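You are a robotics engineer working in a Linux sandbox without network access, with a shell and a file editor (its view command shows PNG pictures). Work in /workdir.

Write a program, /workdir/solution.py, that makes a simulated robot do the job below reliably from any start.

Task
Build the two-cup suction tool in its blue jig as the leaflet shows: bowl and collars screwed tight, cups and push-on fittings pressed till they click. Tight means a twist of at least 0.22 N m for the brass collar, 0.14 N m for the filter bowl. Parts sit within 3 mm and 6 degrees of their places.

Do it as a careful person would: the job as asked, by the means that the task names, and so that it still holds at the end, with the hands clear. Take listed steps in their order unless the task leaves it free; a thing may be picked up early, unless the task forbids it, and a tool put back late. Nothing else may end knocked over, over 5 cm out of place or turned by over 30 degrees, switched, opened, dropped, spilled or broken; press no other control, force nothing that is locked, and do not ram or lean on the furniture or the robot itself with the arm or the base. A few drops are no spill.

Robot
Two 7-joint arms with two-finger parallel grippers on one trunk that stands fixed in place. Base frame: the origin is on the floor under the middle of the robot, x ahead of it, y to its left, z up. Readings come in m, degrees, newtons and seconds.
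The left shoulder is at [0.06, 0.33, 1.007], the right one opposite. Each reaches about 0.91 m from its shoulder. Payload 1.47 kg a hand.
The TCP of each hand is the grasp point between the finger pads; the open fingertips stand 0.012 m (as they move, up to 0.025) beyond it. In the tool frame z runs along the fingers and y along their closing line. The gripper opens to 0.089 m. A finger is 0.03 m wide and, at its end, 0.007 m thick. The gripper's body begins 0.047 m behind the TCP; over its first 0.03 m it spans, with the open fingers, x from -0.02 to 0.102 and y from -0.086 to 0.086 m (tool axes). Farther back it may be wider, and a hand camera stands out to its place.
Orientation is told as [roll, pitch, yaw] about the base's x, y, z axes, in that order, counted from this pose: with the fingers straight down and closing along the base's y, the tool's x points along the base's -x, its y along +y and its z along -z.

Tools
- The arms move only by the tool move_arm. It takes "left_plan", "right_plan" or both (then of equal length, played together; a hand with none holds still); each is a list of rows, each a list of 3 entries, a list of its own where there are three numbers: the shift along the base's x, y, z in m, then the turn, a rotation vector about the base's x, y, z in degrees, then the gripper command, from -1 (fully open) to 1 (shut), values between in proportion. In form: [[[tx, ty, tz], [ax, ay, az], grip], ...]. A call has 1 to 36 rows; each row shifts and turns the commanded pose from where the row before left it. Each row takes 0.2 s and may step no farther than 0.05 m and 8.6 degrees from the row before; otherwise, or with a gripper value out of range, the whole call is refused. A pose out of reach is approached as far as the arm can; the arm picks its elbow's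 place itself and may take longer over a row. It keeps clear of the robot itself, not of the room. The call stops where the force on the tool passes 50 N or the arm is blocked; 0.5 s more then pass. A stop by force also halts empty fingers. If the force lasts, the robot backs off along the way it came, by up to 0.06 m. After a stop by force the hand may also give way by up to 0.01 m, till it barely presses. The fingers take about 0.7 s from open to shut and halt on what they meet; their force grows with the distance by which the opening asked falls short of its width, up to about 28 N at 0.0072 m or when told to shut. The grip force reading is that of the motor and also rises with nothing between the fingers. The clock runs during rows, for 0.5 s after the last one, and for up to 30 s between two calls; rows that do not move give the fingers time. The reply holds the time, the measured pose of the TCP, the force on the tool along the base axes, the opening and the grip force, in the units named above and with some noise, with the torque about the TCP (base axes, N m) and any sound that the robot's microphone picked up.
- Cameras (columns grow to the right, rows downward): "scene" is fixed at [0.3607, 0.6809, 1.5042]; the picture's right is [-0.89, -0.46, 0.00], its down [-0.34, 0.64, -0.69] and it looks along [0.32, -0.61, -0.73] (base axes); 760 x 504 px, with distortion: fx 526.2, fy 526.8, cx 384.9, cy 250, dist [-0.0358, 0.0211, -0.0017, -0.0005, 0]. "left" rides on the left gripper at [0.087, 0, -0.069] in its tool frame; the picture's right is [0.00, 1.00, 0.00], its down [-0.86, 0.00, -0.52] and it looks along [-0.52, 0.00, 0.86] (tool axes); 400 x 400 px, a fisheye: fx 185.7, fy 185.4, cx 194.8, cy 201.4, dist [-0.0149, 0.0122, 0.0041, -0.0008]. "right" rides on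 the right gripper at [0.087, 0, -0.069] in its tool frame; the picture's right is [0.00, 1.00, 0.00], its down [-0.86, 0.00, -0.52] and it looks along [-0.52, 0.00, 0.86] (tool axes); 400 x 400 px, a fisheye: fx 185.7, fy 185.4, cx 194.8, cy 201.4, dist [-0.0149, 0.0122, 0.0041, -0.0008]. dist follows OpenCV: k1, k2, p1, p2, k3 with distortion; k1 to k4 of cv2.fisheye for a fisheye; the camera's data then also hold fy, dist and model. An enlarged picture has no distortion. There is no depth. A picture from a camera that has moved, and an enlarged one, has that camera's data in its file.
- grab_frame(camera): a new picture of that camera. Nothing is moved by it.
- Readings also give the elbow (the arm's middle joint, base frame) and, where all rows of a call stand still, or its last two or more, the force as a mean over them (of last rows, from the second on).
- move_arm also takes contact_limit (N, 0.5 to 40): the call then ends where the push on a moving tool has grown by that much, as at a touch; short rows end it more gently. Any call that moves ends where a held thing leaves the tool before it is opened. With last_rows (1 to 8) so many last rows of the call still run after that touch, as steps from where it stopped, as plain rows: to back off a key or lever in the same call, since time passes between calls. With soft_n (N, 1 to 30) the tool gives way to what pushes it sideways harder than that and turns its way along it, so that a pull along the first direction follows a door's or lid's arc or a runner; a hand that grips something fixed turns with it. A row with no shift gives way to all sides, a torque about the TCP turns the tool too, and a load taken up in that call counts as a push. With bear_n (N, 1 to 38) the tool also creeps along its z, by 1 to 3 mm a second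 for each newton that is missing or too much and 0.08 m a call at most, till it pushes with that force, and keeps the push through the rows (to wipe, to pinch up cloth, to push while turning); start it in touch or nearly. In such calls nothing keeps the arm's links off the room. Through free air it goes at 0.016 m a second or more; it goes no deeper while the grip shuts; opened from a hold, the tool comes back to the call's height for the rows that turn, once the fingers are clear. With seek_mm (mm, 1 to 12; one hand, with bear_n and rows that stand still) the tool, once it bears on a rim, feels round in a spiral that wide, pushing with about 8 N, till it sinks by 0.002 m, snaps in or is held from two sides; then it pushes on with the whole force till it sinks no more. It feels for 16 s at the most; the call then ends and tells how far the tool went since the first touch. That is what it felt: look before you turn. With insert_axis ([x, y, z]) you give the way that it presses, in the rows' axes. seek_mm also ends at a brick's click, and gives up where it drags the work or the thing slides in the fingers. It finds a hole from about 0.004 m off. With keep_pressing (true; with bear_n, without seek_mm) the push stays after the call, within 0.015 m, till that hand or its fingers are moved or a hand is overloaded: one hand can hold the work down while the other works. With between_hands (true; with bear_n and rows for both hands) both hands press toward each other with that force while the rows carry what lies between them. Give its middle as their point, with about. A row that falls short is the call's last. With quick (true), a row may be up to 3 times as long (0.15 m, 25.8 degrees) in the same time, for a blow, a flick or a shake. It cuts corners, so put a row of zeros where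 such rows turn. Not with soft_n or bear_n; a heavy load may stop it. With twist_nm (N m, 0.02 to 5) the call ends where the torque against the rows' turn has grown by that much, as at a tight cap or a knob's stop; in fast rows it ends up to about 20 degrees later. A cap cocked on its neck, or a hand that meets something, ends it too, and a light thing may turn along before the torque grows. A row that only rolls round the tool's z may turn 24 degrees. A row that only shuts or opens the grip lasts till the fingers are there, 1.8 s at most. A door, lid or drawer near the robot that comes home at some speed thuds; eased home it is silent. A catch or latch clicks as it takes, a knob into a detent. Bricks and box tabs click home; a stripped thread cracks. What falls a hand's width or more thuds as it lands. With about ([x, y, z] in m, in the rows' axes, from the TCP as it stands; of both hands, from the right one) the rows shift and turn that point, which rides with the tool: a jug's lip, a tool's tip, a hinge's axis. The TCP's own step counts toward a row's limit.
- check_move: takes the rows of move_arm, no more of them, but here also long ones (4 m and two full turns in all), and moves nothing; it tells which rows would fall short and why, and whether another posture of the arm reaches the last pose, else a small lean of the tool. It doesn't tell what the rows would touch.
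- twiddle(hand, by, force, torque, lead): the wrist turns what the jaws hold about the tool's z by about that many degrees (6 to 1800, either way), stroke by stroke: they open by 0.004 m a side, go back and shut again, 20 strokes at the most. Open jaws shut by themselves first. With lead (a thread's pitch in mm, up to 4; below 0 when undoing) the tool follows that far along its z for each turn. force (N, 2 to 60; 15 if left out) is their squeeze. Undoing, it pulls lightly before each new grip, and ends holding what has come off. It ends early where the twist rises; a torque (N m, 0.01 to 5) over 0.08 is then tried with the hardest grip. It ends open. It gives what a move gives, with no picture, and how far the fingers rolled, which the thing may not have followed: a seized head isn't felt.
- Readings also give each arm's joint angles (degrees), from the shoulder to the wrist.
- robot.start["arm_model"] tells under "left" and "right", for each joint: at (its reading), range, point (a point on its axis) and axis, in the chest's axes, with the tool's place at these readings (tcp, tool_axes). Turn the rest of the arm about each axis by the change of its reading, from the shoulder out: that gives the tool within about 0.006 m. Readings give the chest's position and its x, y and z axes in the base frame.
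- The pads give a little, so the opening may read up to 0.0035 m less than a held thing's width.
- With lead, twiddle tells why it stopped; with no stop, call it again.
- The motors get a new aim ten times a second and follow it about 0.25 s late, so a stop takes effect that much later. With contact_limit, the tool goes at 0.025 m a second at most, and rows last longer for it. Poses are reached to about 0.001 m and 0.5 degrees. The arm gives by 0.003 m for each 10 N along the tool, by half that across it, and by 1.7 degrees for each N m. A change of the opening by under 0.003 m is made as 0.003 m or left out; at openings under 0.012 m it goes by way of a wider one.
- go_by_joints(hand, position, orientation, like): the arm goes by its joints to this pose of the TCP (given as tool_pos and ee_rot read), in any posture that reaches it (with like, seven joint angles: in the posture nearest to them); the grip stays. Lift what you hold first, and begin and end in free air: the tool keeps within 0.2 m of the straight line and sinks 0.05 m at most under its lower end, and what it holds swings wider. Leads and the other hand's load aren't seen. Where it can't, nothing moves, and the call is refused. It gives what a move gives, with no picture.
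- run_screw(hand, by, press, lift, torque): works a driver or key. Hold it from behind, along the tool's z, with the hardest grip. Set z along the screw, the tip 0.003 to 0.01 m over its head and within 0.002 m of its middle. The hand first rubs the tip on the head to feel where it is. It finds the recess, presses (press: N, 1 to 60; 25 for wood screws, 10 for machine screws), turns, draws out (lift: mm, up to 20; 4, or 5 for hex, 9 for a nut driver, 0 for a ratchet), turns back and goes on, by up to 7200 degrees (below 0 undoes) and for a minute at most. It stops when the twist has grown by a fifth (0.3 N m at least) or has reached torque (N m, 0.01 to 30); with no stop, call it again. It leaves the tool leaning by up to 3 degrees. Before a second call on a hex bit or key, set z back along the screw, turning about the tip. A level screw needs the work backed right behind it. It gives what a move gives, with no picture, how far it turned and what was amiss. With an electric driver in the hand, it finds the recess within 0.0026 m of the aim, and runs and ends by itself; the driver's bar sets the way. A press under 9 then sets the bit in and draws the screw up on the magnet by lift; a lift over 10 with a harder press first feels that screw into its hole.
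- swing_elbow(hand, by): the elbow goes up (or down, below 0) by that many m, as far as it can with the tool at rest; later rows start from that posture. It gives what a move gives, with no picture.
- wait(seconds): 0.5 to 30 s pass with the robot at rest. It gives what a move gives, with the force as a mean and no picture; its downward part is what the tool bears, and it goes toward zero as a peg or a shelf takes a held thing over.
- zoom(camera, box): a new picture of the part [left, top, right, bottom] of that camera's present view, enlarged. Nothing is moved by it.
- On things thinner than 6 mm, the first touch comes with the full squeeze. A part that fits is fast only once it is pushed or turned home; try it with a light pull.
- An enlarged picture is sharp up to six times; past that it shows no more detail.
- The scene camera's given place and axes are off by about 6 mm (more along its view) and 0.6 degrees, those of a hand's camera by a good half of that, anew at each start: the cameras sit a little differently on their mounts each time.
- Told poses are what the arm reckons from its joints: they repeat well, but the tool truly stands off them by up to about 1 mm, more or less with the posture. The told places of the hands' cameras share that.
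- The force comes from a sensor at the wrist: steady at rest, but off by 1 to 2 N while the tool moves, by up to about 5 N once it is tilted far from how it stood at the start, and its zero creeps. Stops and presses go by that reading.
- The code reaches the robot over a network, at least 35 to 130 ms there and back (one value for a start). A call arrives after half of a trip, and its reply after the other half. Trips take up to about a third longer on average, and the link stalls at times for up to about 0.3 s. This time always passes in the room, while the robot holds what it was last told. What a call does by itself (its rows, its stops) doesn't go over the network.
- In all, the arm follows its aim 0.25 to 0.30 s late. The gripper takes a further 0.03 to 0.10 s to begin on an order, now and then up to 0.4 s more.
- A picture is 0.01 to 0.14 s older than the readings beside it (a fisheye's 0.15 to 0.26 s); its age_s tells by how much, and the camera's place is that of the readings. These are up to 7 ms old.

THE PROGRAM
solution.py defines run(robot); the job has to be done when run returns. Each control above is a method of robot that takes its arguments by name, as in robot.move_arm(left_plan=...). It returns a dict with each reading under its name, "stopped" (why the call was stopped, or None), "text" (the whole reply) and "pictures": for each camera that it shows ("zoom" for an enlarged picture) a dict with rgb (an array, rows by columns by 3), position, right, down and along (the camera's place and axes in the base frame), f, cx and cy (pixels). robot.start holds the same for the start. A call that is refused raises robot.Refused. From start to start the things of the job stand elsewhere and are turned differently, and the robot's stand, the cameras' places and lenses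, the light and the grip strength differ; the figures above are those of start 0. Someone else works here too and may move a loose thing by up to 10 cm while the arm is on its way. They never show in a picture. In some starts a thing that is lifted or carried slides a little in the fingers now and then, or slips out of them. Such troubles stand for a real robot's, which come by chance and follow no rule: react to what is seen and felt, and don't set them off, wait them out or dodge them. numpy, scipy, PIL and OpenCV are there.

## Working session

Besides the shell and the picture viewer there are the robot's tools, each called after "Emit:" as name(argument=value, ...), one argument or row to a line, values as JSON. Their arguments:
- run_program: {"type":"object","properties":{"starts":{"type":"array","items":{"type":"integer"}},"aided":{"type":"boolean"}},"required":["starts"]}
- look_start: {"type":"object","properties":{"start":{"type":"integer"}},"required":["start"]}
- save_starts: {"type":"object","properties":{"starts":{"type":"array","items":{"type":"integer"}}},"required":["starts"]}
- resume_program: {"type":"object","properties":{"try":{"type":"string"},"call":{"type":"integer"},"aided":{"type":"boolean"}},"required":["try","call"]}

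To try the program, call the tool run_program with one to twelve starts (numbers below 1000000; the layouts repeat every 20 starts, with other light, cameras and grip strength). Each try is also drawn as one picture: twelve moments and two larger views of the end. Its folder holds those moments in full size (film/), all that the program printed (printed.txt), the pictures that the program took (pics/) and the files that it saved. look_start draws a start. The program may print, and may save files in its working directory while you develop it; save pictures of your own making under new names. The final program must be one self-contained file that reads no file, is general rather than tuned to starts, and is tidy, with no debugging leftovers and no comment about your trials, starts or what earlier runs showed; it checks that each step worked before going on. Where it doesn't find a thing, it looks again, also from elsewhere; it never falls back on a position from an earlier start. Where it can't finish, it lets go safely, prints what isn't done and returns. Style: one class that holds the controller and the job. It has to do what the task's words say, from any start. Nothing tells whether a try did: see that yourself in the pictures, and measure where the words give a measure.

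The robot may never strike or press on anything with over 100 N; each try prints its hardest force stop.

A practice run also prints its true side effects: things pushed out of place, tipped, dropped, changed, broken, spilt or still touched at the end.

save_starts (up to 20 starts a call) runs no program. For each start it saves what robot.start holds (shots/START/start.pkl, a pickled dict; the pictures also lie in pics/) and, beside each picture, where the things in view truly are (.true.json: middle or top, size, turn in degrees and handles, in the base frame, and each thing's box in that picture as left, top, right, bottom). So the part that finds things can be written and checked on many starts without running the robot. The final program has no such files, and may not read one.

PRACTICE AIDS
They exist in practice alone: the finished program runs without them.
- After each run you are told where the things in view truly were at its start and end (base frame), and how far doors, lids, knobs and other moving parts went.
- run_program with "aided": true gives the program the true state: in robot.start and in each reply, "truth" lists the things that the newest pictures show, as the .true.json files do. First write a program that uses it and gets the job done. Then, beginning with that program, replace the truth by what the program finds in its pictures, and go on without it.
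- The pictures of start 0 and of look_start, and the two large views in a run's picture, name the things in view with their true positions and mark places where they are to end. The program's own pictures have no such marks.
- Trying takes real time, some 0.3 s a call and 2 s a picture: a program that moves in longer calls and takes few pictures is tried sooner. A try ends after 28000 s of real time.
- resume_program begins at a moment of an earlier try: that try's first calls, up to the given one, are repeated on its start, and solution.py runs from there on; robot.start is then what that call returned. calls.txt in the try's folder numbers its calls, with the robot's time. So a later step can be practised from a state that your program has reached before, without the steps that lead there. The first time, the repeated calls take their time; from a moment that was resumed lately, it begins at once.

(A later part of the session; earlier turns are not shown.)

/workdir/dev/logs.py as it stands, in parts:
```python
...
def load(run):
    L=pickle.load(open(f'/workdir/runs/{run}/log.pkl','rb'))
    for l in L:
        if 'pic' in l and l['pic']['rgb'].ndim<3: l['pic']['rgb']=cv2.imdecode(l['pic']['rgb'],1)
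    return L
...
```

Emit:
run_program(
  starts=[20,21,23,24,25,27,28,29,32,33,35,38],
  aided=true,
)

```text
start 20: the program ran to its end; ended at 1402 s after 847 calls; force stops 0; side effects: none; picture: runs/030_start20/film.png
truly, at the start (base frame, m): guide bush middle [0.741, 0.364, 0.748], turned -86.0 degrees; stem spring middle [0.615, 0.33, 0.752], turned -62.0 degrees; stem sleeve middle [0.571, 0.147, 0.753], turned 82.0 degrees; guide bush middle [0.58, -0.223, 0.748], turned 138.0 degrees; stem spring middle [0.527, 0.132, 0.752], turned -135.0 degrees; stem sleeve middle [0.79, 0.083, 0.753], turned -176.0 degrees; filter element middle [0.705, 0.412, 0.755], turned 67.0 degrees; brass collar middle [0.748, 0.302, 0.746], turned -94.0 degrees; bellows cup middle [0.577, 0.233, 0.752], turned 13.0 degrees; brass collar middle [0.777, -0.123, 0.746], turned -43.0 degrees; bellows cup middle [0.68, -0.283, 0.752], turned -157.0 degrees; filter bowl middle [0.584, -0.12, 0.757], turned -148.0 degrees; vacuum sensor middle [0.552, 0.385, 0.752], turned -148.0 degrees; vacuum ejector middle [0.521, 0.005, 0.753], turned 47.0 degrees; bronze silencer middle [0.766, -0.062, 0.749], turned -165.0 degrees; tool bar middle [0.68, 0.09, 0.825], turned -90.0 degrees
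truly, at the end (base frame, m): guide bush middle [0.741, 0.364, 0.748], turned -86.0 degrees; stem spring middle [0.615, 0.33, 0.752], turned -62.0 degrees; stem sleeve middle [0.571, 0.147, 0.753], turned 82.0 degrees; guide bush middle [0.58, -0.223, 0.748], turned 138.0 degrees; stem spring middle [0.527, 0.132, 0.752], turned -135.0 degrees; stem sleeve middle [0.79, 0.083, 0.753], turned -176.0 degrees; filter element middle [0.681, 0.149, 0.83], turned 36.0 degrees; brass collar middle [0.748, 0.302, 0.746], turned -94.0 degrees; bellows cup middle [0.577, 0.233, 0.752], turned 13.0 degrees; brass collar middle [0.777, -0.123, 0.746], turned -43.0 degrees; bellows cup middle [0.68, -0.283, 0.752], turned -157.0 degrees; filter bowl middle [0.68, 0.15, 0.83], turned -73.0 degrees; vacuum sensor middle [0.68, 0.089, 0.825], turned 129.0 degrees; vacuum ejector middle [0.521, 0.005, 0.753], turned 47.0 degrees; bronze silencer middle [0.58, 0.06, 0.749], turned -50.0 degrees
Giving up: no loose sensor is to be seen.
Not done: sensor, ejector, silencer, bush, bush, spring, spring, sleeve, sleeve, collar, collar, cup, cup.

start 21: the program ran to its end; ended at 1327 s after 749 calls; force stops 0; side effects: none; picture: runs/030_start21/film.png
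truly, at the start (base frame, m): guide bush middle [0.543, 0.132, 0.748], turned 31.0 degrees; stem spring middle [0.469, 0.242, 0.752], turned -93.0 degrees; stem sleeve middle [0.545, 0.048, 0.753], turned -41.0 degrees; guide bush middle [0.498, -0.098, 0.748], turned -116.0 degrees; stem spring middle [0.763, -0.048, 0.752], turned 107.0 degrees; stem sleeve middle [0.573, -0.122, 0.753], turned 101.0 degrees; filter element middle [0.65, 0.344, 0.755], turned -97.0 degrees; brass collar middle [0.771, 0.442, 0.746], turned -144.0 degrees; bellows cup middle [0.577, 0.441, 0.752], turned -58.0 degrees; brass collar middle [0.571, -0.054, 0.746], turned -42.0 degrees; bellows cup middle [0.718, -0.194, 0.752], turned 146.0 degrees; filter bowl middle [0.767, 0.128, 0.757], turned -62.0 degrees; vacuum sensor middle [0.645, -0.163, 0.752], turned 15.0 degrees; vacuum ejector middle [0.525, 0.303, 0.753], turned -67.0 degrees; bronze silencer middle [0.77, 0.197, 0.749], turned 46.0 degrees; tool bar middle [0.68, 0.14, 0.825], turned -90.0 degrees
truly, at the end (base frame, m): guide bush middle [0.543, 0.132, 0.748], turned 31.0 degrees; stem spring middle [0.469, 0.242, 0.752], turned -93.0 degrees; stem sleeve middle [0.545, 0.048, 0.753], turned -41.0 degrees; guide bush middle [0.498, -0.098, 0.748], turned -116.0 degrees; stem spring middle [0.763, -0.048, 0.752], turned 107.0 degrees; stem sleeve middle [0.573, -0.122, 0.753], turned 101.0 degrees; filter element middle [0.68, 0.201, 0.83], turned -113.0 degrees; brass collar middle [0.771, 0.442, 0.746], turned -144.0 degrees; bellows cup middle [0.577, 0.441, 0.752], turned -58.0 degrees; brass collar middle [0.571, -0.054, 0.746], turned -42.0 degrees; bellows cup middle [0.718, -0.194, 0.752], turned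 146.0 degrees; filter bowl middle [0.679, 0.201, 0.83], turned 94.0 degrees; vacuum sensor middle [0.665, 0.057, 0.824], turned 37.0 degrees; vacuum ejector middle [0.524, 0.303, 0.753], turned -67.0 degrees; bronze silencer middle [0.557, 0.294, 0.749], turned 61.0 degrees
Giving up: no loose sensor is to be seen.
Not done: sensor, ejector, silencer, bush, bush, spring, spring, sleeve, sleeve, collar, collar, cup, cup.

start 23: the program ran to its end; ended at 1436 s after 840 calls; force stops 0; side effects: none; picture: runs/030_start23/film.png
truly, at the start (base frame, m): guide bush middle [0.576, 0.466, 0.748], turned -135.0 degrees; stem spring middle [0.492, -0.004, 0.752], turned 158.0 degrees; stem sleeve middle [0.456, 0.081, 0.753], turned 1.0 degrees; guide bush middle [0.555, -0.028, 0.748], turned -85.0 degrees; stem spring middle [0.645, -0.215, 0.752], turned -120.0 degrees; stem sleeve middle [0.544, 0.058, 0.753], turned -10.0 degrees; filter element middle [0.664, 0.563, 0.755], turned -77.0 degrees; brass collar middle [0.548, 0.124, 0.746], turned 49.0 degrees; bellows cup middle [0.708, 0.389, 0.752], turned -82.0 degrees; brass collar middle [0.579, -0.365, 0.746], turned -175.0 degrees; bellows cup middle [0.469, -0.1, 0.752], turned -21.0 degrees; filter bowl middle [0.585, -0.165, 0.757], turned -148.0 degrees; vacuum sensor middle [0.428, 0.266, 0.752], turned -111.0 degrees; vacuum ejector middle [0.652, -0.153, 0.753], turned -108.0 degrees; bronze silencer middle [0.64, -0.262, 0.749], turned -82.0 degrees; tool bar middle [0.63, 0.09, 0.825], turned -90.0 degrees
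truly, at the end (base frame, m): guide bush middle [0.631, 0.215, 0.814], turned -136.0 degrees; stem spring middle [0.63, 0.214, 0.834], turned 158.0 degrees; stem sleeve middle [0.63, 0.215, 0.859], turned 1.0 degrees; guide bush middle [0.63, -0.035, 0.814], turned -85.0 degrees; stem spring middle [0.63, -0.035, 0.834], turned -122.0 degrees; stem sleeve middle [0.63, -0.035, 0.859], turned -11.0 degrees; filter element middle [0.63, 0.15, 0.83], turned -77.0 degrees; brass collar middle [0.63, 0.215, 0.878], turned 37.0 degrees; bellows cup middle [0.63, 0.215, 0.897], turned -83.0 degrees; brass collar middle [0.63, -0.035, 0.878], turned 176.0 degrees; bellows cup middle [0.63, -0.035, 0.897], turned -18.0 degrees; filter bowl middle [0.63, 0.15, 0.83], turned 53.0 degrees; vacuum sensor middle [0.63, 0.09, 0.824], turned 106.0 degrees; vacuum ejector middle [0.63, 0.03, 0.824], turned 90.0 degrees; bronze silencer middle [0.63, 0.03, 0.846], turned 66.0 degrees
The suction tool is built.

start 24: the program ran to its end; ended at 6 s after 3 calls; force stops 0; side effects: none; picture: runs/030_start24/film.png
truly, at the start (base frame, m): guide bush middle [0.543, 0.186, 0.748], turned -25.0 degrees; stem spring middle [0.529, -0.027, 0.752], turned -34.0 degrees; stem sleeve middle [0.778, 0.137, 0.753], turned -3.0 degrees; guide bush middle [0.584, -0.032, 0.748], turned -171.0 degrees; stem spring middle [0.586, -0.315, 0.752], turned 97.0 degrees; stem sleeve middle [0.515, -0.24, 0.753], turned -41.0 degrees; filter element middle [0.564, 0.133, 0.755], turned -13.0 degrees; brass collar middle [0.594, 0.352, 0.746], turned 127.0 degrees; bellows cup middle [0.662, 0.473, 0.752], turned -31.0 degrees; brass collar middle [0.657, -0.341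, 0.746], turned -42.0 degrees; bellows cup middle [0.489, -0.36, 0.752], turned 64.0 degrees; filter bowl middle [0.52, 0.355, 0.757], turned 118.0 degrees; vacuum sensor middle [0.783, -0.053, 0.752], turned 80.0 degrees; vacuum ejector middle [0.698, -0.189, 0.753], turned -117.0 degrees; bronze silencer middle [0.565, -0.173, 0.749], turned 166.0 degrees; tool bar middle [0.68, 0.04, 0.825], turned -90.0 degrees
truly, at the end (base frame, m): guide bush middle [0.543, 0.186, 0.748], turned -25.0 degrees; stem spring middle [0.529, -0.027, 0.752], turned -34.0 degrees; stem sleeve middle [0.778, 0.137, 0.753], turned -3.0 degrees; guide bush middle [0.584, -0.032, 0.748], turned -171.0 degrees; stem spring middle [0.586, -0.315, 0.752], turned 97.0 degrees; stem sleeve middle [0.515, -0.24, 0.753], turned -41.0 degrees; filter element middle [0.564, 0.133, 0.755], turned -13.0 degrees; brass collar middle [0.594, 0.352, 0.746], turned 127.0 degrees; bellows cup middle [0.662, 0.473, 0.752], turned -31.0 degrees; brass collar middle [0.657, -0.341, 0.746], turned -42.0 degrees; bellows cup middle [0.489, -0.36, 0.752], turned 64.0 degrees; filter bowl middle [0.52, 0.355, 0.757], turned 118.0 degrees; vacuum sensor middle [0.783, -0.053, 0.752], turned 80.0 degrees; vacuum ejector middle [0.698, -0.189, 0.753], turned -117.0 degrees; bronze silencer middle [0.565, -0.173, 0.749], turned 166.0 degrees; tool bar middle [0.68, 0.04, 0.825], turned -90.0 degrees
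Giving up: the right arm has no clear way.
While withdrawing: the right arm has no clear way.
Not done: filter, bowl, sensor, ejector, silencer, bush, bush, spring, spring, sleeve, sleeve, collar, collar, cup, cup.

start 25: the program ran to its end; ended at 1628 s after 970 calls; force stops 0; side effects: none; picture: runs/030_start25/film.png
truly, at the start (base frame, m): guide bush middle [0.826, 0.32, 0.748], turned 10.0 degrees; stem spring middle [0.447, 0.238, 0.752], turned 0.0 degrees; stem sleeve middle [0.651, 0.425, 0.753], turned -67.0 degrees; guide bush middle [0.474, -0.18, 0.748], turned 83.0 degrees; stem spring middle [0.565, -0.003, 0.752], turned 62.0 degrees; stem sleeve middle [0.742, -0.369, 0.753], turned -83.0 degrees; filter element middle [0.551, 0.392, 0.755], turned -24.0 degrees; brass collar middle [0.506, 0.251, 0.746], turned -6.0 degrees; bellows cup middle [0.499, 0.164, 0.752], turned -179.0 degrees; brass collar middle [0.553, -0.225, 0.746], turned 122.0 degrees; bellows cup middle [0.661, -0.214, 0.752], turned -172.0 degrees; filter bowl middle [0.521, -0.089, 0.757], turned -66.0 degrees; vacuum sensor middle [0.58, 0.119, 0.752], turned -155.0 degrees; vacuum ejector middle [0.582, 0.059, 0.753], turned -111.0 degrees; bronze silencer middle [0.554, -0.317, 0.749], turned -51.0 degrees
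truly, at the end (base frame, m): guide bush middle [0.679, 0.165, 0.814], turned -4.0 degrees; stem spring middle [0.68, 0.165, 0.834], turned 0.0 degrees; stem sleeve middle [0.68, 0.166, 0.859], turned -68.0 degrees; guide bush middle [0.68, -0.085, 0.814], turned 62.0 degrees; stem spring middle [0.679, -0.084, 0.834], turned 105.0 degrees; stem sleeve middle [0.68, -0.085, 0.859], turned -83.0 degrees; filter element middle [0.68, 0.101, 0.83], turned -27.0 degrees; brass collar middle [0.68, 0.165, 0.878], turned -17.0 degrees; bellows cup middle [0.68, 0.165, 0.897], turned -179.0 degrees; brass collar middle [0.68, -0.085, 0.878], turned 113.0 degrees; bellows cup middle [0.68, -0.085, 0.897], turned -173.0 degrees; filter bowl middle [0.68, 0.1, 0.83], turned 128.0 degrees; vacuum sensor middle [0.68, 0.04, 0.824], turned 124.0 degrees; vacuum ejector middle [0.68, -0.02, 0.824], turned -90.0 degrees; bronze silencer middle [0.68, -0.02, 0.846], turned 23.0 degrees
The suction tool is built.

start 27: the program ran to its end; ended at 1425 s after 841 calls; force stops 0; side effects: none; picture: runs/030_start27/film.png
truly, at the start (base frame, m): guide bush middle [0.504, -0.08, 0.748], turned 132.0 degrees; stem spring middle [0.471, 0.135, 0.752], turned 125.0 degrees; stem sleeve middle [0.564, 0.382, 0.753], turned 99.0 degrees; guide bush middle [0.477, 0.046, 0.748], turned -50.0 degrees; stem spring middle [0.804, -0.041, 0.752], turned -174.0 degrees; stem sleeve middle [0.616, -0.128, 0.753], turned 56.0 degrees; filter element middle [0.602, 0.248, 0.755], turned -137.0 degrees; brass collar middle [0.787, 0.228, 0.746], turned -177.0 degrees; bellows cup middle [0.763, 0.315, 0.752], turned 113.0 degrees; brass collar middle [0.535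, -0.267, 0.746], turned 134.0 degrees; bellows cup middle [0.72, -0.31, 0.752], turned 130.0 degrees; filter bowl middle [0.661, 0.382, 0.757], turned -18.0 degrees; vacuum sensor middle [0.482, 0.319, 0.752], turned 79.0 degrees; vacuum ejector middle [0.555, 0.119, 0.753], turned -137.0 degrees; bronze silencer middle [0.686, 0.279, 0.749], turned -109.0 degrees; tool bar middle [0.68, 0.09, 0.825], turned -90.0 degrees
truly, at the end (base frame, m): guide bush middle [0.504, -0.08, 0.748], turned 132.0 degrees; stem spring middle [0.471, 0.135, 0.752], turned 125.0 degrees; stem sleeve middle [0.564, 0.382, 0.753], turned 99.0 degrees; guide bush middle [0.477, 0.046, 0.748], turned -50.0 degrees; stem spring middle [0.804, -0.041, 0.752], turned -174.0 degrees; stem sleeve middle [0.616, -0.128, 0.753], turned 56.0 degrees; filter element middle [0.681, 0.151, 0.83], turned 166.0 degrees; brass collar middle [0.787, 0.228, 0.746], turned -177.0 degrees; bellows cup middle [0.763, 0.315, 0.752], turned 113.0 degrees; brass collar middle [0.535, -0.267, 0.746], turned 134.0 degrees; bellows cup middle [0.72, -0.31, 0.752], turned 130.0 degrees; filter bowl middle [0.68, 0.15, 0.83], turned 124.0 degrees; vacuum sensor middle [0.68, 0.09, 0.824], turned -17.0 degrees; vacuum ejector middle [0.438, -0.031, 0.753], turned -150.0 degrees; bronze silencer middle [0.686, 0.279, 0.749], turned -109.0 degrees
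Giving up: no loose ejector is to be seen.
Not done: ejector, silencer, bush, bush, spring, spring, sleeve, sleeve, collar, collar, cup, cup.

start 28: the program ran to its end; ended at 1827 s after 1039 calls; force stops 0; side effects: none; picture: runs/030_start28/film.png
truly, at the start (base frame, m): guide bush middle [0.505, 0.391, 0.748], turned 67.0 degrees; stem spring middle [0.548, -0.001, 0.752], turned -72.0 degrees; stem sleeve middle [0.469, 0.019, 0.753], turned -13.0 degrees; guide bush middle [0.586, -0.312, 0.748], turned 91.0 degrees; stem spring middle [0.547, -0.118, 0.752], turned -146.0 degrees; stem sleeve middle [0.511, -0.163, 0.753], turned 62.0 degrees; filter element middle [0.827, 0.262, 0.755], turned 152.0 degrees; brass collar middle [0.575, 0.416, 0.746], turned -75.0 degrees; bellows cup middle [0.525, 0.193, 0.752], turned 150.0 degrees; brass collar middle [0.771, -0.28, 0.746], turned 103.0 degrees; bellows cup middle [0.725, -0.38, 0.752], turned 135.0 degrees; filter bowl middle [0.774, -0.017, 0.757], turned -40.0 degrees; vacuum sensor middle [0.588, -0.183, 0.752], turned -115.0 degrees; vacuum ejector middle [0.523, -0.299, 0.753], turned 172.0 degrees; bronze silencer middle [0.591, -0.239, 0.749], turned 79.0 degrees; tool bar middle [0.68, -0.01, 0.825], turned -90.0 degrees
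truly, at the end (base frame, m): guide bush middle [0.68, 0.115, 0.814], turned 66.0 degrees; stem spring middle [0.679, 0.115, 0.834], turned -74.0 degrees; stem sleeve middle [0.68, 0.115, 0.859], turned -8.0 degrees; guide bush middle [0.68, -0.134, 0.814], turned 89.0 degrees; stem spring middle [0.68, -0.135, 0.834], turned -98.0 degrees; stem sleeve middle [0.68, -0.135, 0.859], turned 61.0 degrees; filter element middle [0.68, 0.051, 0.83], turned -128.0 degrees; brass collar middle [0.68, 0.116, 0.878], turned -59.0 degrees; bellows cup middle [0.68, 0.116, 0.897], turned 150.0 degrees; brass collar middle [0.68, -0.134, 0.878], turned 83.0 degrees; bellows cup middle [0.68, -0.134, 0.897], turned -34.0 degrees; filter bowl middle [0.68, 0.051, 0.83], turned 124.0 degrees; vacuum sensor middle [0.68, -0.009, 0.824], turned 129.0 degrees; vacuum ejector middle [0.68, -0.069, 0.824], turned -90.0 degrees; bronze silencer middle [0.68, -0.069, 0.846], turned -74.0 degrees
The suction tool is built.

start 29: the program ran to its end; ended at 359 s after 217 calls; force stops 0; side effects: none; picture: runs/030_start29/film.png
truly, at the start (base frame, m): guide bush middle [0.7, 0.288, 0.748], turned 64.0 degrees; stem spring middle [0.657, 0.475, 0.752], turned 89.0 degrees; stem sleeve middle [0.794, 0.214, 0.753], turned 121.0 degrees; guide bush middle [0.761, -0.256, 0.748], turned -165.0 degrees; stem spring middle [0.516, -0.271, 0.752], turned -77.0 degrees; stem sleeve middle [0.589, -0.058, 0.753], turned -85.0 degrees; filter element middle [0.563, 0.22, 0.755], turned 52.0 degrees; brass collar middle [0.594, 0.133, 0.746], turned -112.0 degrees; bellows cup middle [0.496, 0.19, 0.752], turned -56.0 degrees; brass collar middle [0.615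, -0.217, 0.746], turned 8.0 degrees; bellows cup middle [0.64, -0.301, 0.752], turned -94.0 degrees; filter bowl middle [0.565, 0.327, 0.757], turned -108.0 degrees; vacuum sensor middle [0.801, 0.016, 0.752], turned 63.0 degrees; vacuum ejector middle [0.525, 0.05, 0.753], turned 84.0 degrees; bronze silencer middle [0.559, -0.142, 0.749], turned 75.0 degrees
truly, at the end (base frame, m): guide bush middle [0.7, 0.288, 0.748], turned 64.0 degrees; stem spring middle [0.657, 0.475, 0.752], turned 89.0 degrees; stem sleeve middle [0.794, 0.214, 0.753], turned 121.0 degrees; guide bush middle [0.761, -0.256, 0.748], turned -165.0 degrees; stem spring middle [0.516, -0.271, 0.752], turned -77.0 degrees; stem sleeve middle [0.589, -0.058, 0.753], turned -85.0 degrees; filter element middle [0.68, 0.1, 0.83], turned 50.0 degrees; brass collar middle [0.594, 0.133, 0.746], turned -112.0 degrees; bellows cup middle [0.496, 0.19, 0.752], turned -56.0 degrees; brass collar middle [0.615, -0.217, 0.746], turned 8.0 degrees; bellows cup middle [0.64, -0.301, 0.752], turned -94.0 degrees; filter bowl middle [0.68, 0.1, 0.83], turned 86.0 degrees; vacuum sensor middle [0.82, 0.045, 0.752], turned -36.0 degrees; vacuum ejector middle [0.525, 0.05, 0.753], turned 84.0 degrees; bronze silencer middle [0.559, -0.142, 0.749], turned 75.0 degrees
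Giving up: no hand can take the sensor.
Not done: sensor, ejector, silencer, bush, bush, spring, spring, sleeve, sleeve, collar, collar, cup, cup.

start 32: the program ran to its end; ended at 1669 s after 1055 calls; force stops 0; side effects: none; picture: runs/030_start32/film.png
truly, at the start (base frame, m): guide bush middle [0.598, 0.143, 0.748], turned -147.0 degrees; stem spring middle [0.559, 0.207, 0.752], turned 24.0 degrees; stem sleeve middle [0.548, 0.402, 0.753], turned 34.0 degrees; guide bush middle [0.718, -0.365, 0.748], turned -88.0 degrees; stem spring middle [0.541, -0.117, 0.752], turned -50.0 degrees; stem sleeve middle [0.606, 0.034, 0.753], turned 33.0 degrees; filter element middle [0.537, 0.095, 0.755], turned 168.0 degrees; brass collar middle [0.627, 0.351, 0.746], turned -97.0 degrees; bellows cup middle [0.752, 0.355, 0.752], turned 164.0 degrees; brass collar middle [0.538, -0.222, 0.746], turned -84.0 degrees; bellows cup middle [0.647, -0.211, 0.752], turned -95.0 degrees; filter bowl middle [0.56, 0.347, 0.757], turned 95.0 degrees; vacuum sensor middle [0.629, 0.234, 0.752], turned 80.0 degrees; vacuum ejector middle [0.633, -0.075, 0.753], turned -6.0 degrees; bronze silencer middle [0.768, -0.18, 0.749], turned 132.0 degrees
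truly, at the end (base frame, m): guide bush middle [0.73, 0.215, 0.814], turned -123.0 degrees; stem spring middle [0.73, 0.215, 0.834], turned 20.0 degrees; stem sleeve middle [0.73, 0.215, 0.859], turned 29.0 degrees; guide bush middle [0.73, -0.035, 0.814], turned -91.0 degrees; stem spring middle [0.73, -0.035, 0.834], turned -66.0 degrees; stem sleeve middle [0.73, -0.035, 0.859], turned 33.0 degrees; filter element middle [0.73, 0.15, 0.83], turned -144.0 degrees; brass collar middle [0.73, 0.215, 0.878], turned -122.0 degrees; bellows cup middle [0.73, 0.215, 0.897], turned 165.0 degrees; brass collar middle [0.73, -0.035, 0.878], turned -97.0 degrees; bellows cup middle [0.73, -0.035, 0.897], turned -93.0 degrees; filter bowl middle [0.73, 0.15, 0.83], turned -72.0 degrees; vacuum sensor middle [0.73, 0.09, 0.824], turned -92.0 degrees; vacuum ejector middle [0.73, 0.03, 0.824], turned -90.0 degrees; bronze silencer middle [0.73, 0.03, 0.846], turned -59.0 degrees
The suction tool is built.

start 33: the program ran to its end; ended at 6 s after 3 calls; force stops 0; side effects: none; picture: runs/030_start33/film.png
truly, at the start (base frame, m): guide bush middle [0.798, 0.011, 0.748], turned -144.0 degrees; stem spring middle [0.476, 0.1, 0.752], turned -116.0 degrees; stem sleeve middle [0.725, 0.376, 0.753], turned -129.0 degrees; guide bush middle [0.477, -0.044, 0.748], turned -131.0 degrees; stem spring middle [0.514, -0.137, 0.752], turned 178.0 degrees; stem sleeve middle [0.666, -0.222, 0.753], turned 61.0 degrees; filter element middle [0.591, 0.186, 0.755], turned 153.0 degrees; brass collar middle [0.572, 0.266, 0.746], turned 5.0 degrees; bellows cup middle [0.496, 0.251, 0.752], turned -74.0 degrees; brass collar middle [0.497, -0.333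, 0.746], turned 42.0 degrees; bellows cup middle [0.702, -0.294, 0.752], turned 167.0 degrees; filter bowl middle [0.556, -0.005, 0.757], turned -26.0 degrees; vacuum sensor middle [0.589, -0.254, 0.752], turned -126.0 degrees; vacuum ejector middle [0.597, 0.07, 0.753], turned -51.0 degrees; bronze silencer middle [0.642, -0.398, 0.749], turned -41.0 degrees; tool bar middle [0.68, 0.04, 0.825], turned -90.0 degrees
truly, at the end (base frame, m): guide bush middle [0.798, 0.011, 0.748], turned -144.0 degrees; stem spring middle [0.476, 0.1, 0.752], turned -116.0 degrees; stem sleeve middle [0.725, 0.376, 0.753], turned -129.0 degrees; guide bush middle [0.477, -0.044, 0.748], turned -131.0 degrees; stem spring middle [0.514, -0.137, 0.752], turned 178.0 degrees; stem sleeve middle [0.666, -0.222, 0.753], turned 61.0 degrees; filter element middle [0.591, 0.186, 0.755], turned 153.0 degrees; brass collar middle [0.572, 0.266, 0.746], turned 5.0 degrees; bellows cup middle [0.496, 0.251, 0.752], turned -74.0 degrees; brass collar middle [0.497, -0.333, 0.746], turned 42.0 degrees; bellows cup middle [0.702, -0.294, 0.752], turned 167.0 degrees; filter bowl middle [0.556, -0.005, 0.757], turned -26.0 degrees; vacuum sensor middle [0.589, -0.254, 0.752], turned -126.0 degrees; vacuum ejector middle [0.597, 0.07, 0.753], turned -51.0 degrees; bronze silencer middle [0.642, -0.398, 0.749], turned -41.0 degrees; tool bar middle [0.68, 0.04, 0.825], turned -90.0 degrees
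Giving up: the right arm has no clear way.
While withdrawing: the right arm has no clear way.
Not done: filter, bowl, sensor, ejector, silencer, bush, bush, spring, spring, sleeve, sleeve, collar, collar, cup, cup.

start 35: the program ran to its end; ended at 1672 s after 1039 calls; force stops 0; side effects: none; picture: runs/030_start35/film.png
truly, at the start (base frame, m): guide bush middle [0.6, 0.402, 0.748], turned 19.0 degrees; stem spring middle [0.569, 0.082, 0.752], turned 106.0 degrees; stem sleeve middle [0.821, 0.114, 0.753], turned -69.0 degrees; guide bush middle [0.51, -0.195, 0.748], turned -84.0 degrees; stem spring middle [0.559, -0.244, 0.752], turned 61.0 degrees; stem sleeve middle [0.595, -0.008, 0.753], turned -37.0 degrees; filter element middle [0.53, 0.128, 0.755], turned -21.0 degrees; brass collar middle [0.699, 0.504, 0.746], turned 80.0 degrees; bellows cup middle [0.777, 0.294, 0.752], turned 124.0 degrees; brass collar middle [0.568, -0.181, 0.746], turned 64.0 degrees; bellows cup middle [0.741, -0.153, 0.752], turned -133.0 degrees; filter bowl middle [0.568, 0.484, 0.757], turned 125.0 degrees; vacuum sensor middle [0.589, 0.226, 0.752], turned 166.0 degrees; vacuum ejector middle [0.589, -0.103, 0.753], turned 69.0 degrees; bronze silencer middle [0.646, 0.09, 0.749], turned -101.0 degrees; tool bar middle [0.73, 0.09, 0.825], turned -90.0 degrees
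truly, at the end (base frame, m): guide bush middle [0.6, 0.402, 0.748], turned 19.0 degrees; stem spring middle [0.568, 0.081, 0.752], turned 106.0 degrees; stem sleeve middle [0.659, -0.134, 0.753], turned -90.0 degrees; guide bush middle [0.51, -0.195, 0.748], turned -84.0 degrees; stem spring middle [0.559, -0.244, 0.752], turned 61.0 degrees; stem sleeve middle [0.595, -0.008, 0.753], turned -37.0 degrees; filter element middle [0.73, 0.151, 0.83], turned -49.0 degrees; brass collar middle [0.699, 0.504, 0.746], turned 80.0 degrees; bellows cup middle [0.777, 0.294, 0.752], turned 124.0 degrees; brass collar middle [0.568, -0.181, 0.746], turned 64.0 degrees; bellows cup middle [0.741, -0.153, 0.752], turned -133.0 degrees; filter bowl middle [0.73, 0.151, 0.83], turned -178.0 degrees; vacuum sensor middle [0.73, 0.091, 0.824], turned 171.0 degrees; vacuum ejector middle [0.73, 0.031, 0.824], turned 90.0 degrees; bronze silencer middle [0.705, 0.051, 0.757], turned -11.0 degrees
Giving up: no loose silencer is to be seen.
Not done: silencer, bush, bush, spring, spring, sleeve, sleeve, collar, collar, cup, cup.

start 38: the program ran to its end; ended at 1182 s after 706 calls; force stops 0; side effects: suction bowl on the floor; picture: runs/030_start38/film.png
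truly, at the start (base frame, m): guide bush middle [0.591, 0.465, 0.748], turned -17.0 degrees; stem spring middle [0.6, 0.102, 0.752], turned -72.0 degrees; stem sleeve middle [0.502, 0.476, 0.753], turned -62.0 degrees; guide bush middle [0.506, 0.08, 0.748], turned -164.0 degrees; stem spring middle [0.577, -0.035, 0.752], turned 86.0 degrees; stem sleeve middle [0.768, 0.083, 0.753], turned 161.0 degrees; filter element middle [0.514, -0.065, 0.755], turned 97.0 degrees; brass collar middle [0.69, 0.328, 0.746], turned 78.0 degrees; bellows cup middle [0.56, 0.279, 0.752], turned -117.0 degrees; brass collar middle [0.778, -0.022, 0.746], turned -14.0 degrees; bellows cup middle [0.591, -0.221, 0.752], turned -109.0 degrees; filter bowl middle [0.53, 0.358, 0.757], turned 106.0 degrees; vacuum sensor middle [0.628, 0.389, 0.752], turned 178.0 degrees; vacuum ejector middle [0.602, -0.089, 0.753], turned 103.0 degrees; bronze silencer middle [0.542, 0.141, 0.749], turned 12.0 degrees; tool bar middle [0.68, 0.09, 0.825], turned -90.0 degrees
truly, at the end (base frame, m): guide bush middle [0.591, 0.465, 0.748], turned -17.0 degrees; stem spring middle [0.6, 0.102, 0.752], turned -72.0 degrees; stem sleeve middle [0.502, 0.476, 0.753], turned -62.0 degrees; guide bush middle [0.506, 0.08, 0.748], turned -164.0 degrees; stem spring middle [0.577, -0.035, 0.752], turned 86.0 degrees; stem sleeve middle [0.768, 0.083, 0.753], turned 161.0 degrees; filter element middle [0.68, 0.15, 0.83], turned 97.0 degrees; brass collar middle [0.69, 0.328, 0.746], turned 78.0 degrees; bellows cup middle [0.559, 0.28, 0.752], turned -117.0 degrees; brass collar middle [0.577, 0.031, 0.746], turned -4.0 degrees; bellows cup middle [0.591, -0.221, 0.752], turned -109.0 degrees; filter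 bowl middle [0.285, 0.117, 0.022], turned 28.0 degrees; vacuum sensor middle [0.628, 0.389, 0.752], turned 178.0 degrees; vacuum ejector middle [0.602, -0.089, 0.753], turned 103.0 degrees; bronze silencer middle [0.555, 0.104, 0.749], turned 112.0 degrees
Giving up: no loose bowl is to be seen.
Not done: bowl, sensor, ejector, silencer, bush, bush, spring, spring, sleeve, sleeve, collar, collar, cup, cup.
```

```bash
cd /workdir/runs; for s in 20 21 23 25 27 28 29 32 35 38; do echo == $s; grep -E "CHAOS|SLID|STOP|TROUBLE" 030_start$s/notes.txt | grep -v "stopped on its way: chaos" | uniq -f2 | sed 's/array//; s/the commanded pose is now the measured one//' | cut -c1-150 | head -14; done
```

```text
== 20
136 214 CHAOS bowl from [-0.084 -0.208  0.073] to (([-0.077, -0.202,  0.022]), 0)
186 292 CHAOS bowl from [-0.044 -0.08   0.145] to (([-0.066,  0.027,  0.017]), 91)
200 318 SLID 45 [-1.9 -0.  -2.2] 0
319 546 CHAOS sensor from [-0.001  0.001  0.127] to (([-0.   ,  0.001,  0.086]), 4)
453 758 TROUBLE no loose sensor is to be seen
== 21
86 145 CHAOS silencer from [-0.114  0.076  0.081] to (([-0.122,  0.154,  0.009]), 91)
135 221 SLID 33 [8.1 0.1 2.1] 0
154 253 CHAOS bowl from [-0.109  0.052  0.064] to (([-0.109,  0.046,  0.022]), 0)
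156 253 STOP stopped in row 13 (left hand): the held thing left the tool; 
156 258 TROUBLE the left arm was stopped on its way: stopped in row 13 (left hand): the held thing left the tool; 
169 287 TROUBLE the fingers did not close on the bowl
292 540 SLID 47 [-2.5  0.3  0.4] 1
313 583 CHAOS sensor from [-0.109  0.045  0.053] to (([-0.092,  0.074,  0.012]), 90)
334 618 CHAOS sensor from [-0.103  0.034  0.053] to (([-0.096,  0.002,  0.012]), 90)
356 663 CHAOS sensor from [-0.083 -0.327  0.053] to (([-0.093, -0.291,  0.012]), 90)
407 760 CHAOS sensor from [-0.017 -0.074  0.205] to (([-0.014, -0.084,  0.084]), 0)
540 979 TROUBLE no loose sensor is to be seen
== 23
210 359 CHAOS sensor from [-0.064 -0.201  0.106] to (([-0.042, -0.217,  0.012]), 90)
293 488 CHAOS ejector from [-0.028 -0.282  0.076] to (([-0.065, -0.343,  0.013]), 90)
376 611 CHAOS silencer from [-0.026 -0.308  0.073] to (([-0.028, -0.319,  0.009]), 91)
794 1373 STOP stopped in row 2 (right hand): the held thing left the tool; 
837 1430 STOP stopped in row 2 (left hand): the held thing left the tool; 
== 25
354 580 CHAOS silencer from [-0.073 -0.101  0.057] to (([-0.076, -0.1  ,  0.014]), 0)
367 596 STOP stopped in row 17 (right hand): the held thing left the tool; 
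367 599 TROUBLE the right arm was stopped on its way: stopped in row 17 (right hand): the held thing left the tool; 
414 681 CHAOS silencer from [-0.059 -0.095  0.142] to (([-0.09 , -0.069,  0.009]), 91)
553 884 CHAOS bush from [-0.151 -0.194  0.051] to (([-0.169, -0.2  ,  0.008]), 0)
912 1555 STOP stopped in row 4 (right hand): the held thing left the tool; 
967 1622 STOP stopped in row 3 (left hand): the held thing left the tool; 
== 27
83 131 CHAOS filter from [-0.07   0.149  0.129] to (([-0.09 ,  0.177,  0.009]), 90)
102 167 SLID 29 [-0.7 -0.3 -0.5] -180
247 447 CHAOS sensor from [-0.158  0.088  0.077] to (([-0.134,  0.111,  0.012]), 90)
342 596 STOP stopped in row 5 (left hand): the held thing left the tool; 
342 598 TROUBLE the left arm was stopped on its way: stopped in row 5 (left hand): the held thing left the tool; 
364 638 STOP stopped in row 8 (left hand): the held thing left the tool; 
364 641 TROUBLE the left arm was stopped on its way: stopped in row 8 (left hand): the held thing left the tool; 
500 861 TROUBLE no loose ejector is to be seen
== 28
81 122 STOP stopped in row 6 (left hand): the held thing left the tool; 
84 128 CHAOS filter from [-0.001  0.071  0.181] to (([0.108, 0.221, 0.015]), 0)
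121 188 SLID 31 [ 5.1 -0.1  4.2] 0
290 488 CHAOS ejector from [-0.108  0.059  0.053] to (([-0.102,  0.079,  0.017]), 0)
359 593 SLID 52 [-1.8 -0.4  2.2] 2
449 722 TROUBLE the fingers did not close on the bush
488 786 STOP stopped in row 5 (right hand): the held thing left the tool; 
488 788 TROUBLE the right arm was stopped on its way: stopped in row 5 (right hand): the held thing left the tool; 
501 807 STOP stopped in row 10 (right hand): the held thing left the tool; 
504 812 CHAOS spring from [-0.046 -0.123  0.173] to (([-0.061, -0.128,  0.009]), 90)
549 912 STOP stopped in row 6 (left hand): the held thing left the tool; 
552 916 CHAOS spring from [-0.04   0.104  0.197] to (([-0.097,  0.092,  0.009]), 90)
693 1203 CHAOS collar from [ 0.056 -0.219  0.052] to (([ 0.053, -0.209,  0.006]), 0)
792 1424 CHAOS collar from [-0.013  0.139  0.206] to (([-0.104,  0.447,  0.006]), 0)
== 29
191 332 CHAOS sensor from [ 0.105 -0.009  0.089] to (([0.14 , 0.003, 0.012]), 90)
197 338 TROUBLE no hand can take the sensor
== 32
80 126 TROUBLE the fingers did not close on the filter
319 508 CHAOS ejector from [-0.131 -0.161  0.052] to (([-0.12 , -0.145,  0.017]), 0)
454 703 CHAOS bush from [-0.054  0.097  0.139] to (([-0.062,  0.122,  0.008]), 0)
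608 908 CHAOS spring from [-0.146 -0.19   0.055] to (([-0.161, -0.199,  0.012]), 0)
699 1036 STOP stopped in row 3 (left hand): the held thing left the tool; 
699 1037 TROUBLE the left hand was stopped as it rose: stopped in row 3 (left hand): the held thing left the tool; 
996 1594 STOP stopped in row 3 (left hand): the held thing left the tool; 
1052 1661 STOP stopped in row 4 (right hand): the held thing left the tool; 
== 35
102 158 CHAOS filter from [-0.078  0.055  0.083] to (([-0.107,  0.05 ,  0.009]), 90)
119 190 SLID 30 [ 0.9 -1.  -1. ] -179
294 470 CHAOS sensor from [-0.148  0.129  0.063] to (([-0.155,  0.105,  0.012]), 90)
391 616 CHAOS ejector from [-0.07   0.007  0.093] to (([-0.095,  0.077,  0.013]), 90)
449 720 CHAOS ejector from [-0.112 -0.044  0.076] to (([-0.18 , -0.061,  0.013]), 90)
469 754 CHAOS ejector from [-0.113  0.062  0.052] to (([-0.071,  0.077,  0.019]), 90)
583 927 CHAOS silencer from [-0.107 -0.175  0.063] to (([-0.126, -0.178,  0.009]), 91)
620 988 CHAOS silencer from [-0.041 -0.022  0.155] to (([-0.024, -0.04 ,  0.017]), 91)
739 1176 TROUBLE no loose silencer is to be seen
== 38
117 193 SLID 31 [13.9  0.8 -8.6] 2
134 222 CHAOS bowl from [0.    0.06  0.201] to (([-0.395,  0.028, -0.718]), 180)
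273 450 TROUBLE no loose bowl is to be seen
```

Emit:
save_starts(
  starts=[24,33],
)

```text
shots/24: start.pkl, pics/000_scene.true.json, pics/000_right.true.json, pics/000_left.true.json
shots/33: start.pkl, pics/000_scene.true.json, pics/000_right.true.json, pics/000_left.true.json
```

```bash
cd /workdir/runs; f() { grep -E "^($2) " 030_start$1/notes.txt | grep -vE " (sink|bear|turn|advance) " | cut -c1-175; echo; }; f 25 '3[5-7][0-9]'; f 27 '3[2-7][0-9]|43[0-9]'; f 28 '4[3-9][0-9]'; f 32 '[7-8][0-9]|69[0-9]|70[0-9]'; python3 - <<'E'
import pickle
for s in (24,33):
    d=pickle.load(open(f'/workdir/shots/{s}/start.pkl','rb')); print({k:v for k,v in d.items() if k.endswith(('pos','rot','angles','elbow'))})
E
```

```text
354 580 CHAOS silencer from [-0.073 -0.101  0.057] to (array([-0.076, -0.1  ,  0.014]), 0)
354 580 TROUBLE the right arm was stopped on its way: chaos
354 580 HUNT silencer [ 0.61  -0.058  0.82 ]
357 583 HUNTED True [([0.604, -0.059, 0.754], 0)]
357 583 move right silencer [  0.603  -0.058   0.775 195.     10.   ] [  0.678  -0.019   0.869 180.     10.   ] 0.345
367 596 STOP stopped in row 17 (right hand): the held thing left the tool; the commanded pose is now the measured one
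367 596 HEARD ['heard: thud']
367 599 TROUBLE the right arm was stopped on its way: stopped in row 17 (right hand): the held thing left the tool; the commanded pose is now the measured one
367 599 HUNT silencer [ 0.674 -0.018  0.923]
370 602 HUNTED True [([0.514, -0.096, 0.749], 91)]
370 602 move right silencer [  0.515  -0.095   0.767 185.778   0.   ] [  0.575   0.071   0.767 340.      0.   ] 7.398

324 566 slide [-2  0  0  0  0  0] 1.0
324 566 load ejector [-1.449 -0.382 -0.427  0.     0.051  0.   ] 0.823
324 566 inhand 50 [ 1.6 -0.3 -1.4] 1
328 574 move left ejector [  0.577  -0.044   0.773 100.026  10.   ] [ 0.681  0.031  0.84  89.974 10.   ] 0.419
342 596 STOP stopped in row 5 (left hand): the held thing left the tool; the commanded pose is now the measured one
342 598 TROUBLE the left arm was stopped on its way: stopped in row 5 (left hand): the held thing left the tool; the commanded pose is now the measured one
342 598 HUNT ejector [ 0.597 -0.025  0.845]
347 607 MISFIND 52 ejector vacuum ejector [ 0.337  2.592 -4.   ] 0.717 0.474
347 607 HUNTED True [([0.586, -0.034, 0.757], 0)]
347 607 move right ejector [  0.583  -0.019   0.769 104.302  45.   ] [  0.579  -0.061   0.77  100.    -45.   ] 2.96
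352 617 move left ejector [  0.586  -0.035   0.773 284.967 -15.   ] [  0.681   0.032   0.84  269.974 -15.   ] 0.513
364 638 STOP stopped in row 8 (left hand): the held thing left the tool; the commanded pose is now the measured one
364 641 TROUBLE the left arm was stopped on its way: stopped in row 8 (left hand): the held thing left the tool; the commanded pose is now the measured one
364 641 HUNT ejector [0.657 0.021 0.867]
434 752 HUNTED False [([0.438, -0.031, 0.753], 90)]
434 752 HUNT ejector None

438 701 inspect bush 0.942 1.2
438 701 move left bush [  0.503   0.391   0.769 195.     10.   ] [  0.68    0.114   0.835 195.     10.   ] 2.353
449 722 TROUBLE the fingers did not close on the bush
450 723 HUNT bush [0.504 0.392 0.748]
453 726 HUNTED True [([0.501, 0.309, 0.748], 0), ([0.68, -0.135, 0.814], 0)]
453 726 move left bush [  0.5     0.309   0.769 180.     10.   ] [  0.68    0.114   0.835 180.     10.   ] 2.349
464 748 slide [-3  0  2  0  0  0] 1.0
464 748 load bush [-0.923 -0.063  0.062  0.    -0.64   0.   ] 0.465
464 748 inhand 63 [-0.4  0.7  0.1] 0
464 748 bar 187 [-0.765  1.4    0.043  0.     0.     0.   ] 0.947
464 748 barerr [0.2 0.3]
476 765 inspect bush 0.959 -1.295
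476 765 move right spring [  0.548  -0.12    0.771 210.     10.   ] [  0.679  -0.135   0.853 210.     10.   ] 1.868
488 786 STOP stopped in row 5 (right hand): the held thing left the tool; the commanded pose is now the measured one
488 788 TROUBLE the right arm was stopped on its way: stopped in row 5 (right hand): the held thing left the tool; the commanded pose is now the measured one
488 788 HUNT spring [ 0.596 -0.127  0.813]
491 791 HUNTED True [([0.548, -0.001, 0.752], 0), ([0.574, -0.128, 0.752], 0)]
491 791 move right spring [  0.574  -0.129   0.771 195.     10.   ] [  0.679  -0.135   0.853 180.     10.   ] 1.903

70 105 move left filter [  0.536   0.095   0.777 150.     10.   ] [  0.73    0.151   0.852 120.     10.   ] 0.463
80 126 TROUBLE the fingers did not close on the filter
81 127 HUNT filter [0.537 0.095 0.755]
84 130 HUNTED True [([0.502, 0.177, 0.755], 0)]
84 130 move left filter [  0.502   0.178   0.777 165.     10.   ] [  0.73    0.149   0.852 210.     10.   ] 0.496
691 1025 inspect sleeve 0.606 -0.805
691 1025 move left collar [  0.628   0.35    0.768 180.     10.   ] [  0.73    0.214   0.909 180.     10.   ] 0.189
699 1036 STOP stopped in row 3 (left hand): the held thing left the tool; the commanded pose is now the measured one
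699 1037 TROUBLE the left hand was stopped as it rose: stopped in row 3 (left hand): the held thing left the tool; the commanded pose is now the measured one
699 1037 HUNT collar [0.627 0.352 0.79 ]
702 1040 HUNTED True [([0.627, 0.353, 0.746], 0), ([0.538, -0.222, 0.746], 0)]
702 1040 move left collar [  0.628   0.352   0.768 210.     10.   ] [  0.73    0.214   0.909 195.     10.   ] 0.27

{'left_tool_pos': [0.3737, 0.1171, 1.0911], 'left_ee_rot': [0.0, 0.0, 0.1], 'left_joint angles': [40.0, -19.1, -4.8, 115.8, -1.6, 83.3, -144.3], 'left_elbow': [0.0272, 0.3631, 1.3009], 'right_tool_pos': [0.4254, -0.1822, 1.0293], 'right_ee_rot': [0.0, 0.0, 0.1], 'right_joint angles': [81.6, -27.4, -49.3, 122.6, -21.0, 77.0, -139.4], 'right_elbow': [0.0839, -0.4391, 1.283]}
{'left_tool_pos': [0.4513, 0.1022, 1.0448], 'left_ee_rot': [0.0, 0.0, 0.1], 'left_joint angles': [27.5, -5.2, 2.5, 109.9, 0.2, 75.3, -150.0], 'left_elbow': [0.0819, 0.316, 1.304], 'right_tool_pos': [0.4101, -0.2144, 1.0278], 'right_ee_rot': [0.0, 0.0, 0.0], 'right_joint angles': [78.5, -34.8, -47.3, 126.8, -25.3, 79.5, -138.3], 'right_elbow': [0.0699, -0.4729, 1.2681]}
```

Emit:
save_starts(
  starts=[40,41,42,43,44,45,46,47,48,49,50,51,52,53,54,55,56,57,58,59],
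)

```text
shots/40: start.pkl, pics/000_scene.true.json, pics/000_right.true.json, pics/000_left.true.json
shots/41: start.pkl, pics/000_scene.true.json, pics/000_right.true.json, pics/000_left.true.json
shots/42: start.pkl, pics/000_scene.true.json, pics/000_right.true.json, pics/000_left.true.json
shots/43: start.pkl, pics/000_scene.true.json, pics/000_right.true.json, pics/000_left.true.json
shots/44: start.pkl, pics/000_scene.true.json, pics/000_right.true.json, pics/000_left.true.json
shots/45: start.pkl, pics/000_scene.true.json, pics/000_right.true.json, pics/000_left.true.json
shots/46: start.pkl, pics/000_scene.true.json, pics/000_right.true.json, pics/000_left.true.json
shots/47: start.pkl, pics/000_scene.true.json, pics/000_right.true.json, pics/000_left.true.json
shots/48: start.pkl, pics/000_scene.true.json, pics/000_right.true.json, pics/000_left.true.json
shots/49: start.pkl, pics/000_scene.true.json, pics/000_right.true.json, pics/000_left.true.json
shots/50: start.pkl, pics/000_scene.true.json, pics/000_right.true.json, pics/000_left.true.json
shots/51: start.pkl, pics/000_scene.true.json, pics/000_right.true.json, pics/000_left.true.json
shots/52: start.pkl, pics/000_scene.true.json, pics/000_right.true.json, pics/000_left.true.json
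shots/53: start.pkl, pics/000_scene.true.json, pics/000_right.true.json, pics/000_left.true.json
shots/54: start.pkl, pics/000_scene.true.json, pics/000_right.true.json, pics/000_left.true.json
shots/55: start.pkl, pics/000_scene.true.json, pics/000_right.true.json, pics/000_left.true.json
shots/56: start.pkl, pics/000_scene.true.json, pics/000_right.true.json, pics/000_left.true.json
shots/57: start.pkl, pics/000_scene.true.json, pics/000_right.true.json, pics/000_left.true.json
shots/58: start.pkl, pics/000_scene.true.json, pics/000_right.true.json, pics/000_left.true.json
shots/59: start.pkl, pics/000_scene.true.json, pics/000_right.true.json, pics/000_left.true.json
```

```bash
cd /workdir/dev; python3 - <<'E'
import pickle,glob,numpy as np
np.set_printoptions(precision=3,suppress=True,linewidth=170)
D=[pickle.load(open(f,'rb')) for f in glob.glob('/workdir/shots/*/start.pkl')]
for k in ('left_tool_pos','right_tool_pos','left_joint angles','right_joint angles','chest position','left_ee_rot'):
    a=np.array([d[k] for d in D]); print(k,len(a),a.min(0),a.max(0))
print(np.sort([d['right_tool_pos'][2] for d in D]+[d['left_tool_pos'][2] for d in D])[:20])
E
```

```text
left_tool_pos 42 [0.321 0.086 1.031] [0.451 0.634 1.135]
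right_tool_pos 42 [ 0.332 -0.263  1.028] [ 0.496 -0.015  1.135]
left_joint angles 42 [ -76.1  -52.1  -47.6  108.1  -32.    74.6 -156.4] [ 85.   -5.2  49.9 129.7  26.  102.9 155.4]
right_joint angles 42 [  14.9  -43.2  -52.5   86.4  -30.6   74.4 -150.3] [  92.8   11.6   23.1  126.8    0.6   96.8 -136.4]
chest position 42 [-0.    -0.     1.007] [0.    0.    1.007]
left_ee_rot 42 [-0.2 -0.1 -0.1] [0.2 0.2 0.2]
[1.028 1.028 1.029 1.031 1.033 1.038 1.04  1.044 1.045 1.046 1.046 1.047 1.048 1.049 1.051 1.053 1.056 1.058 1.059 1.06 ]
```

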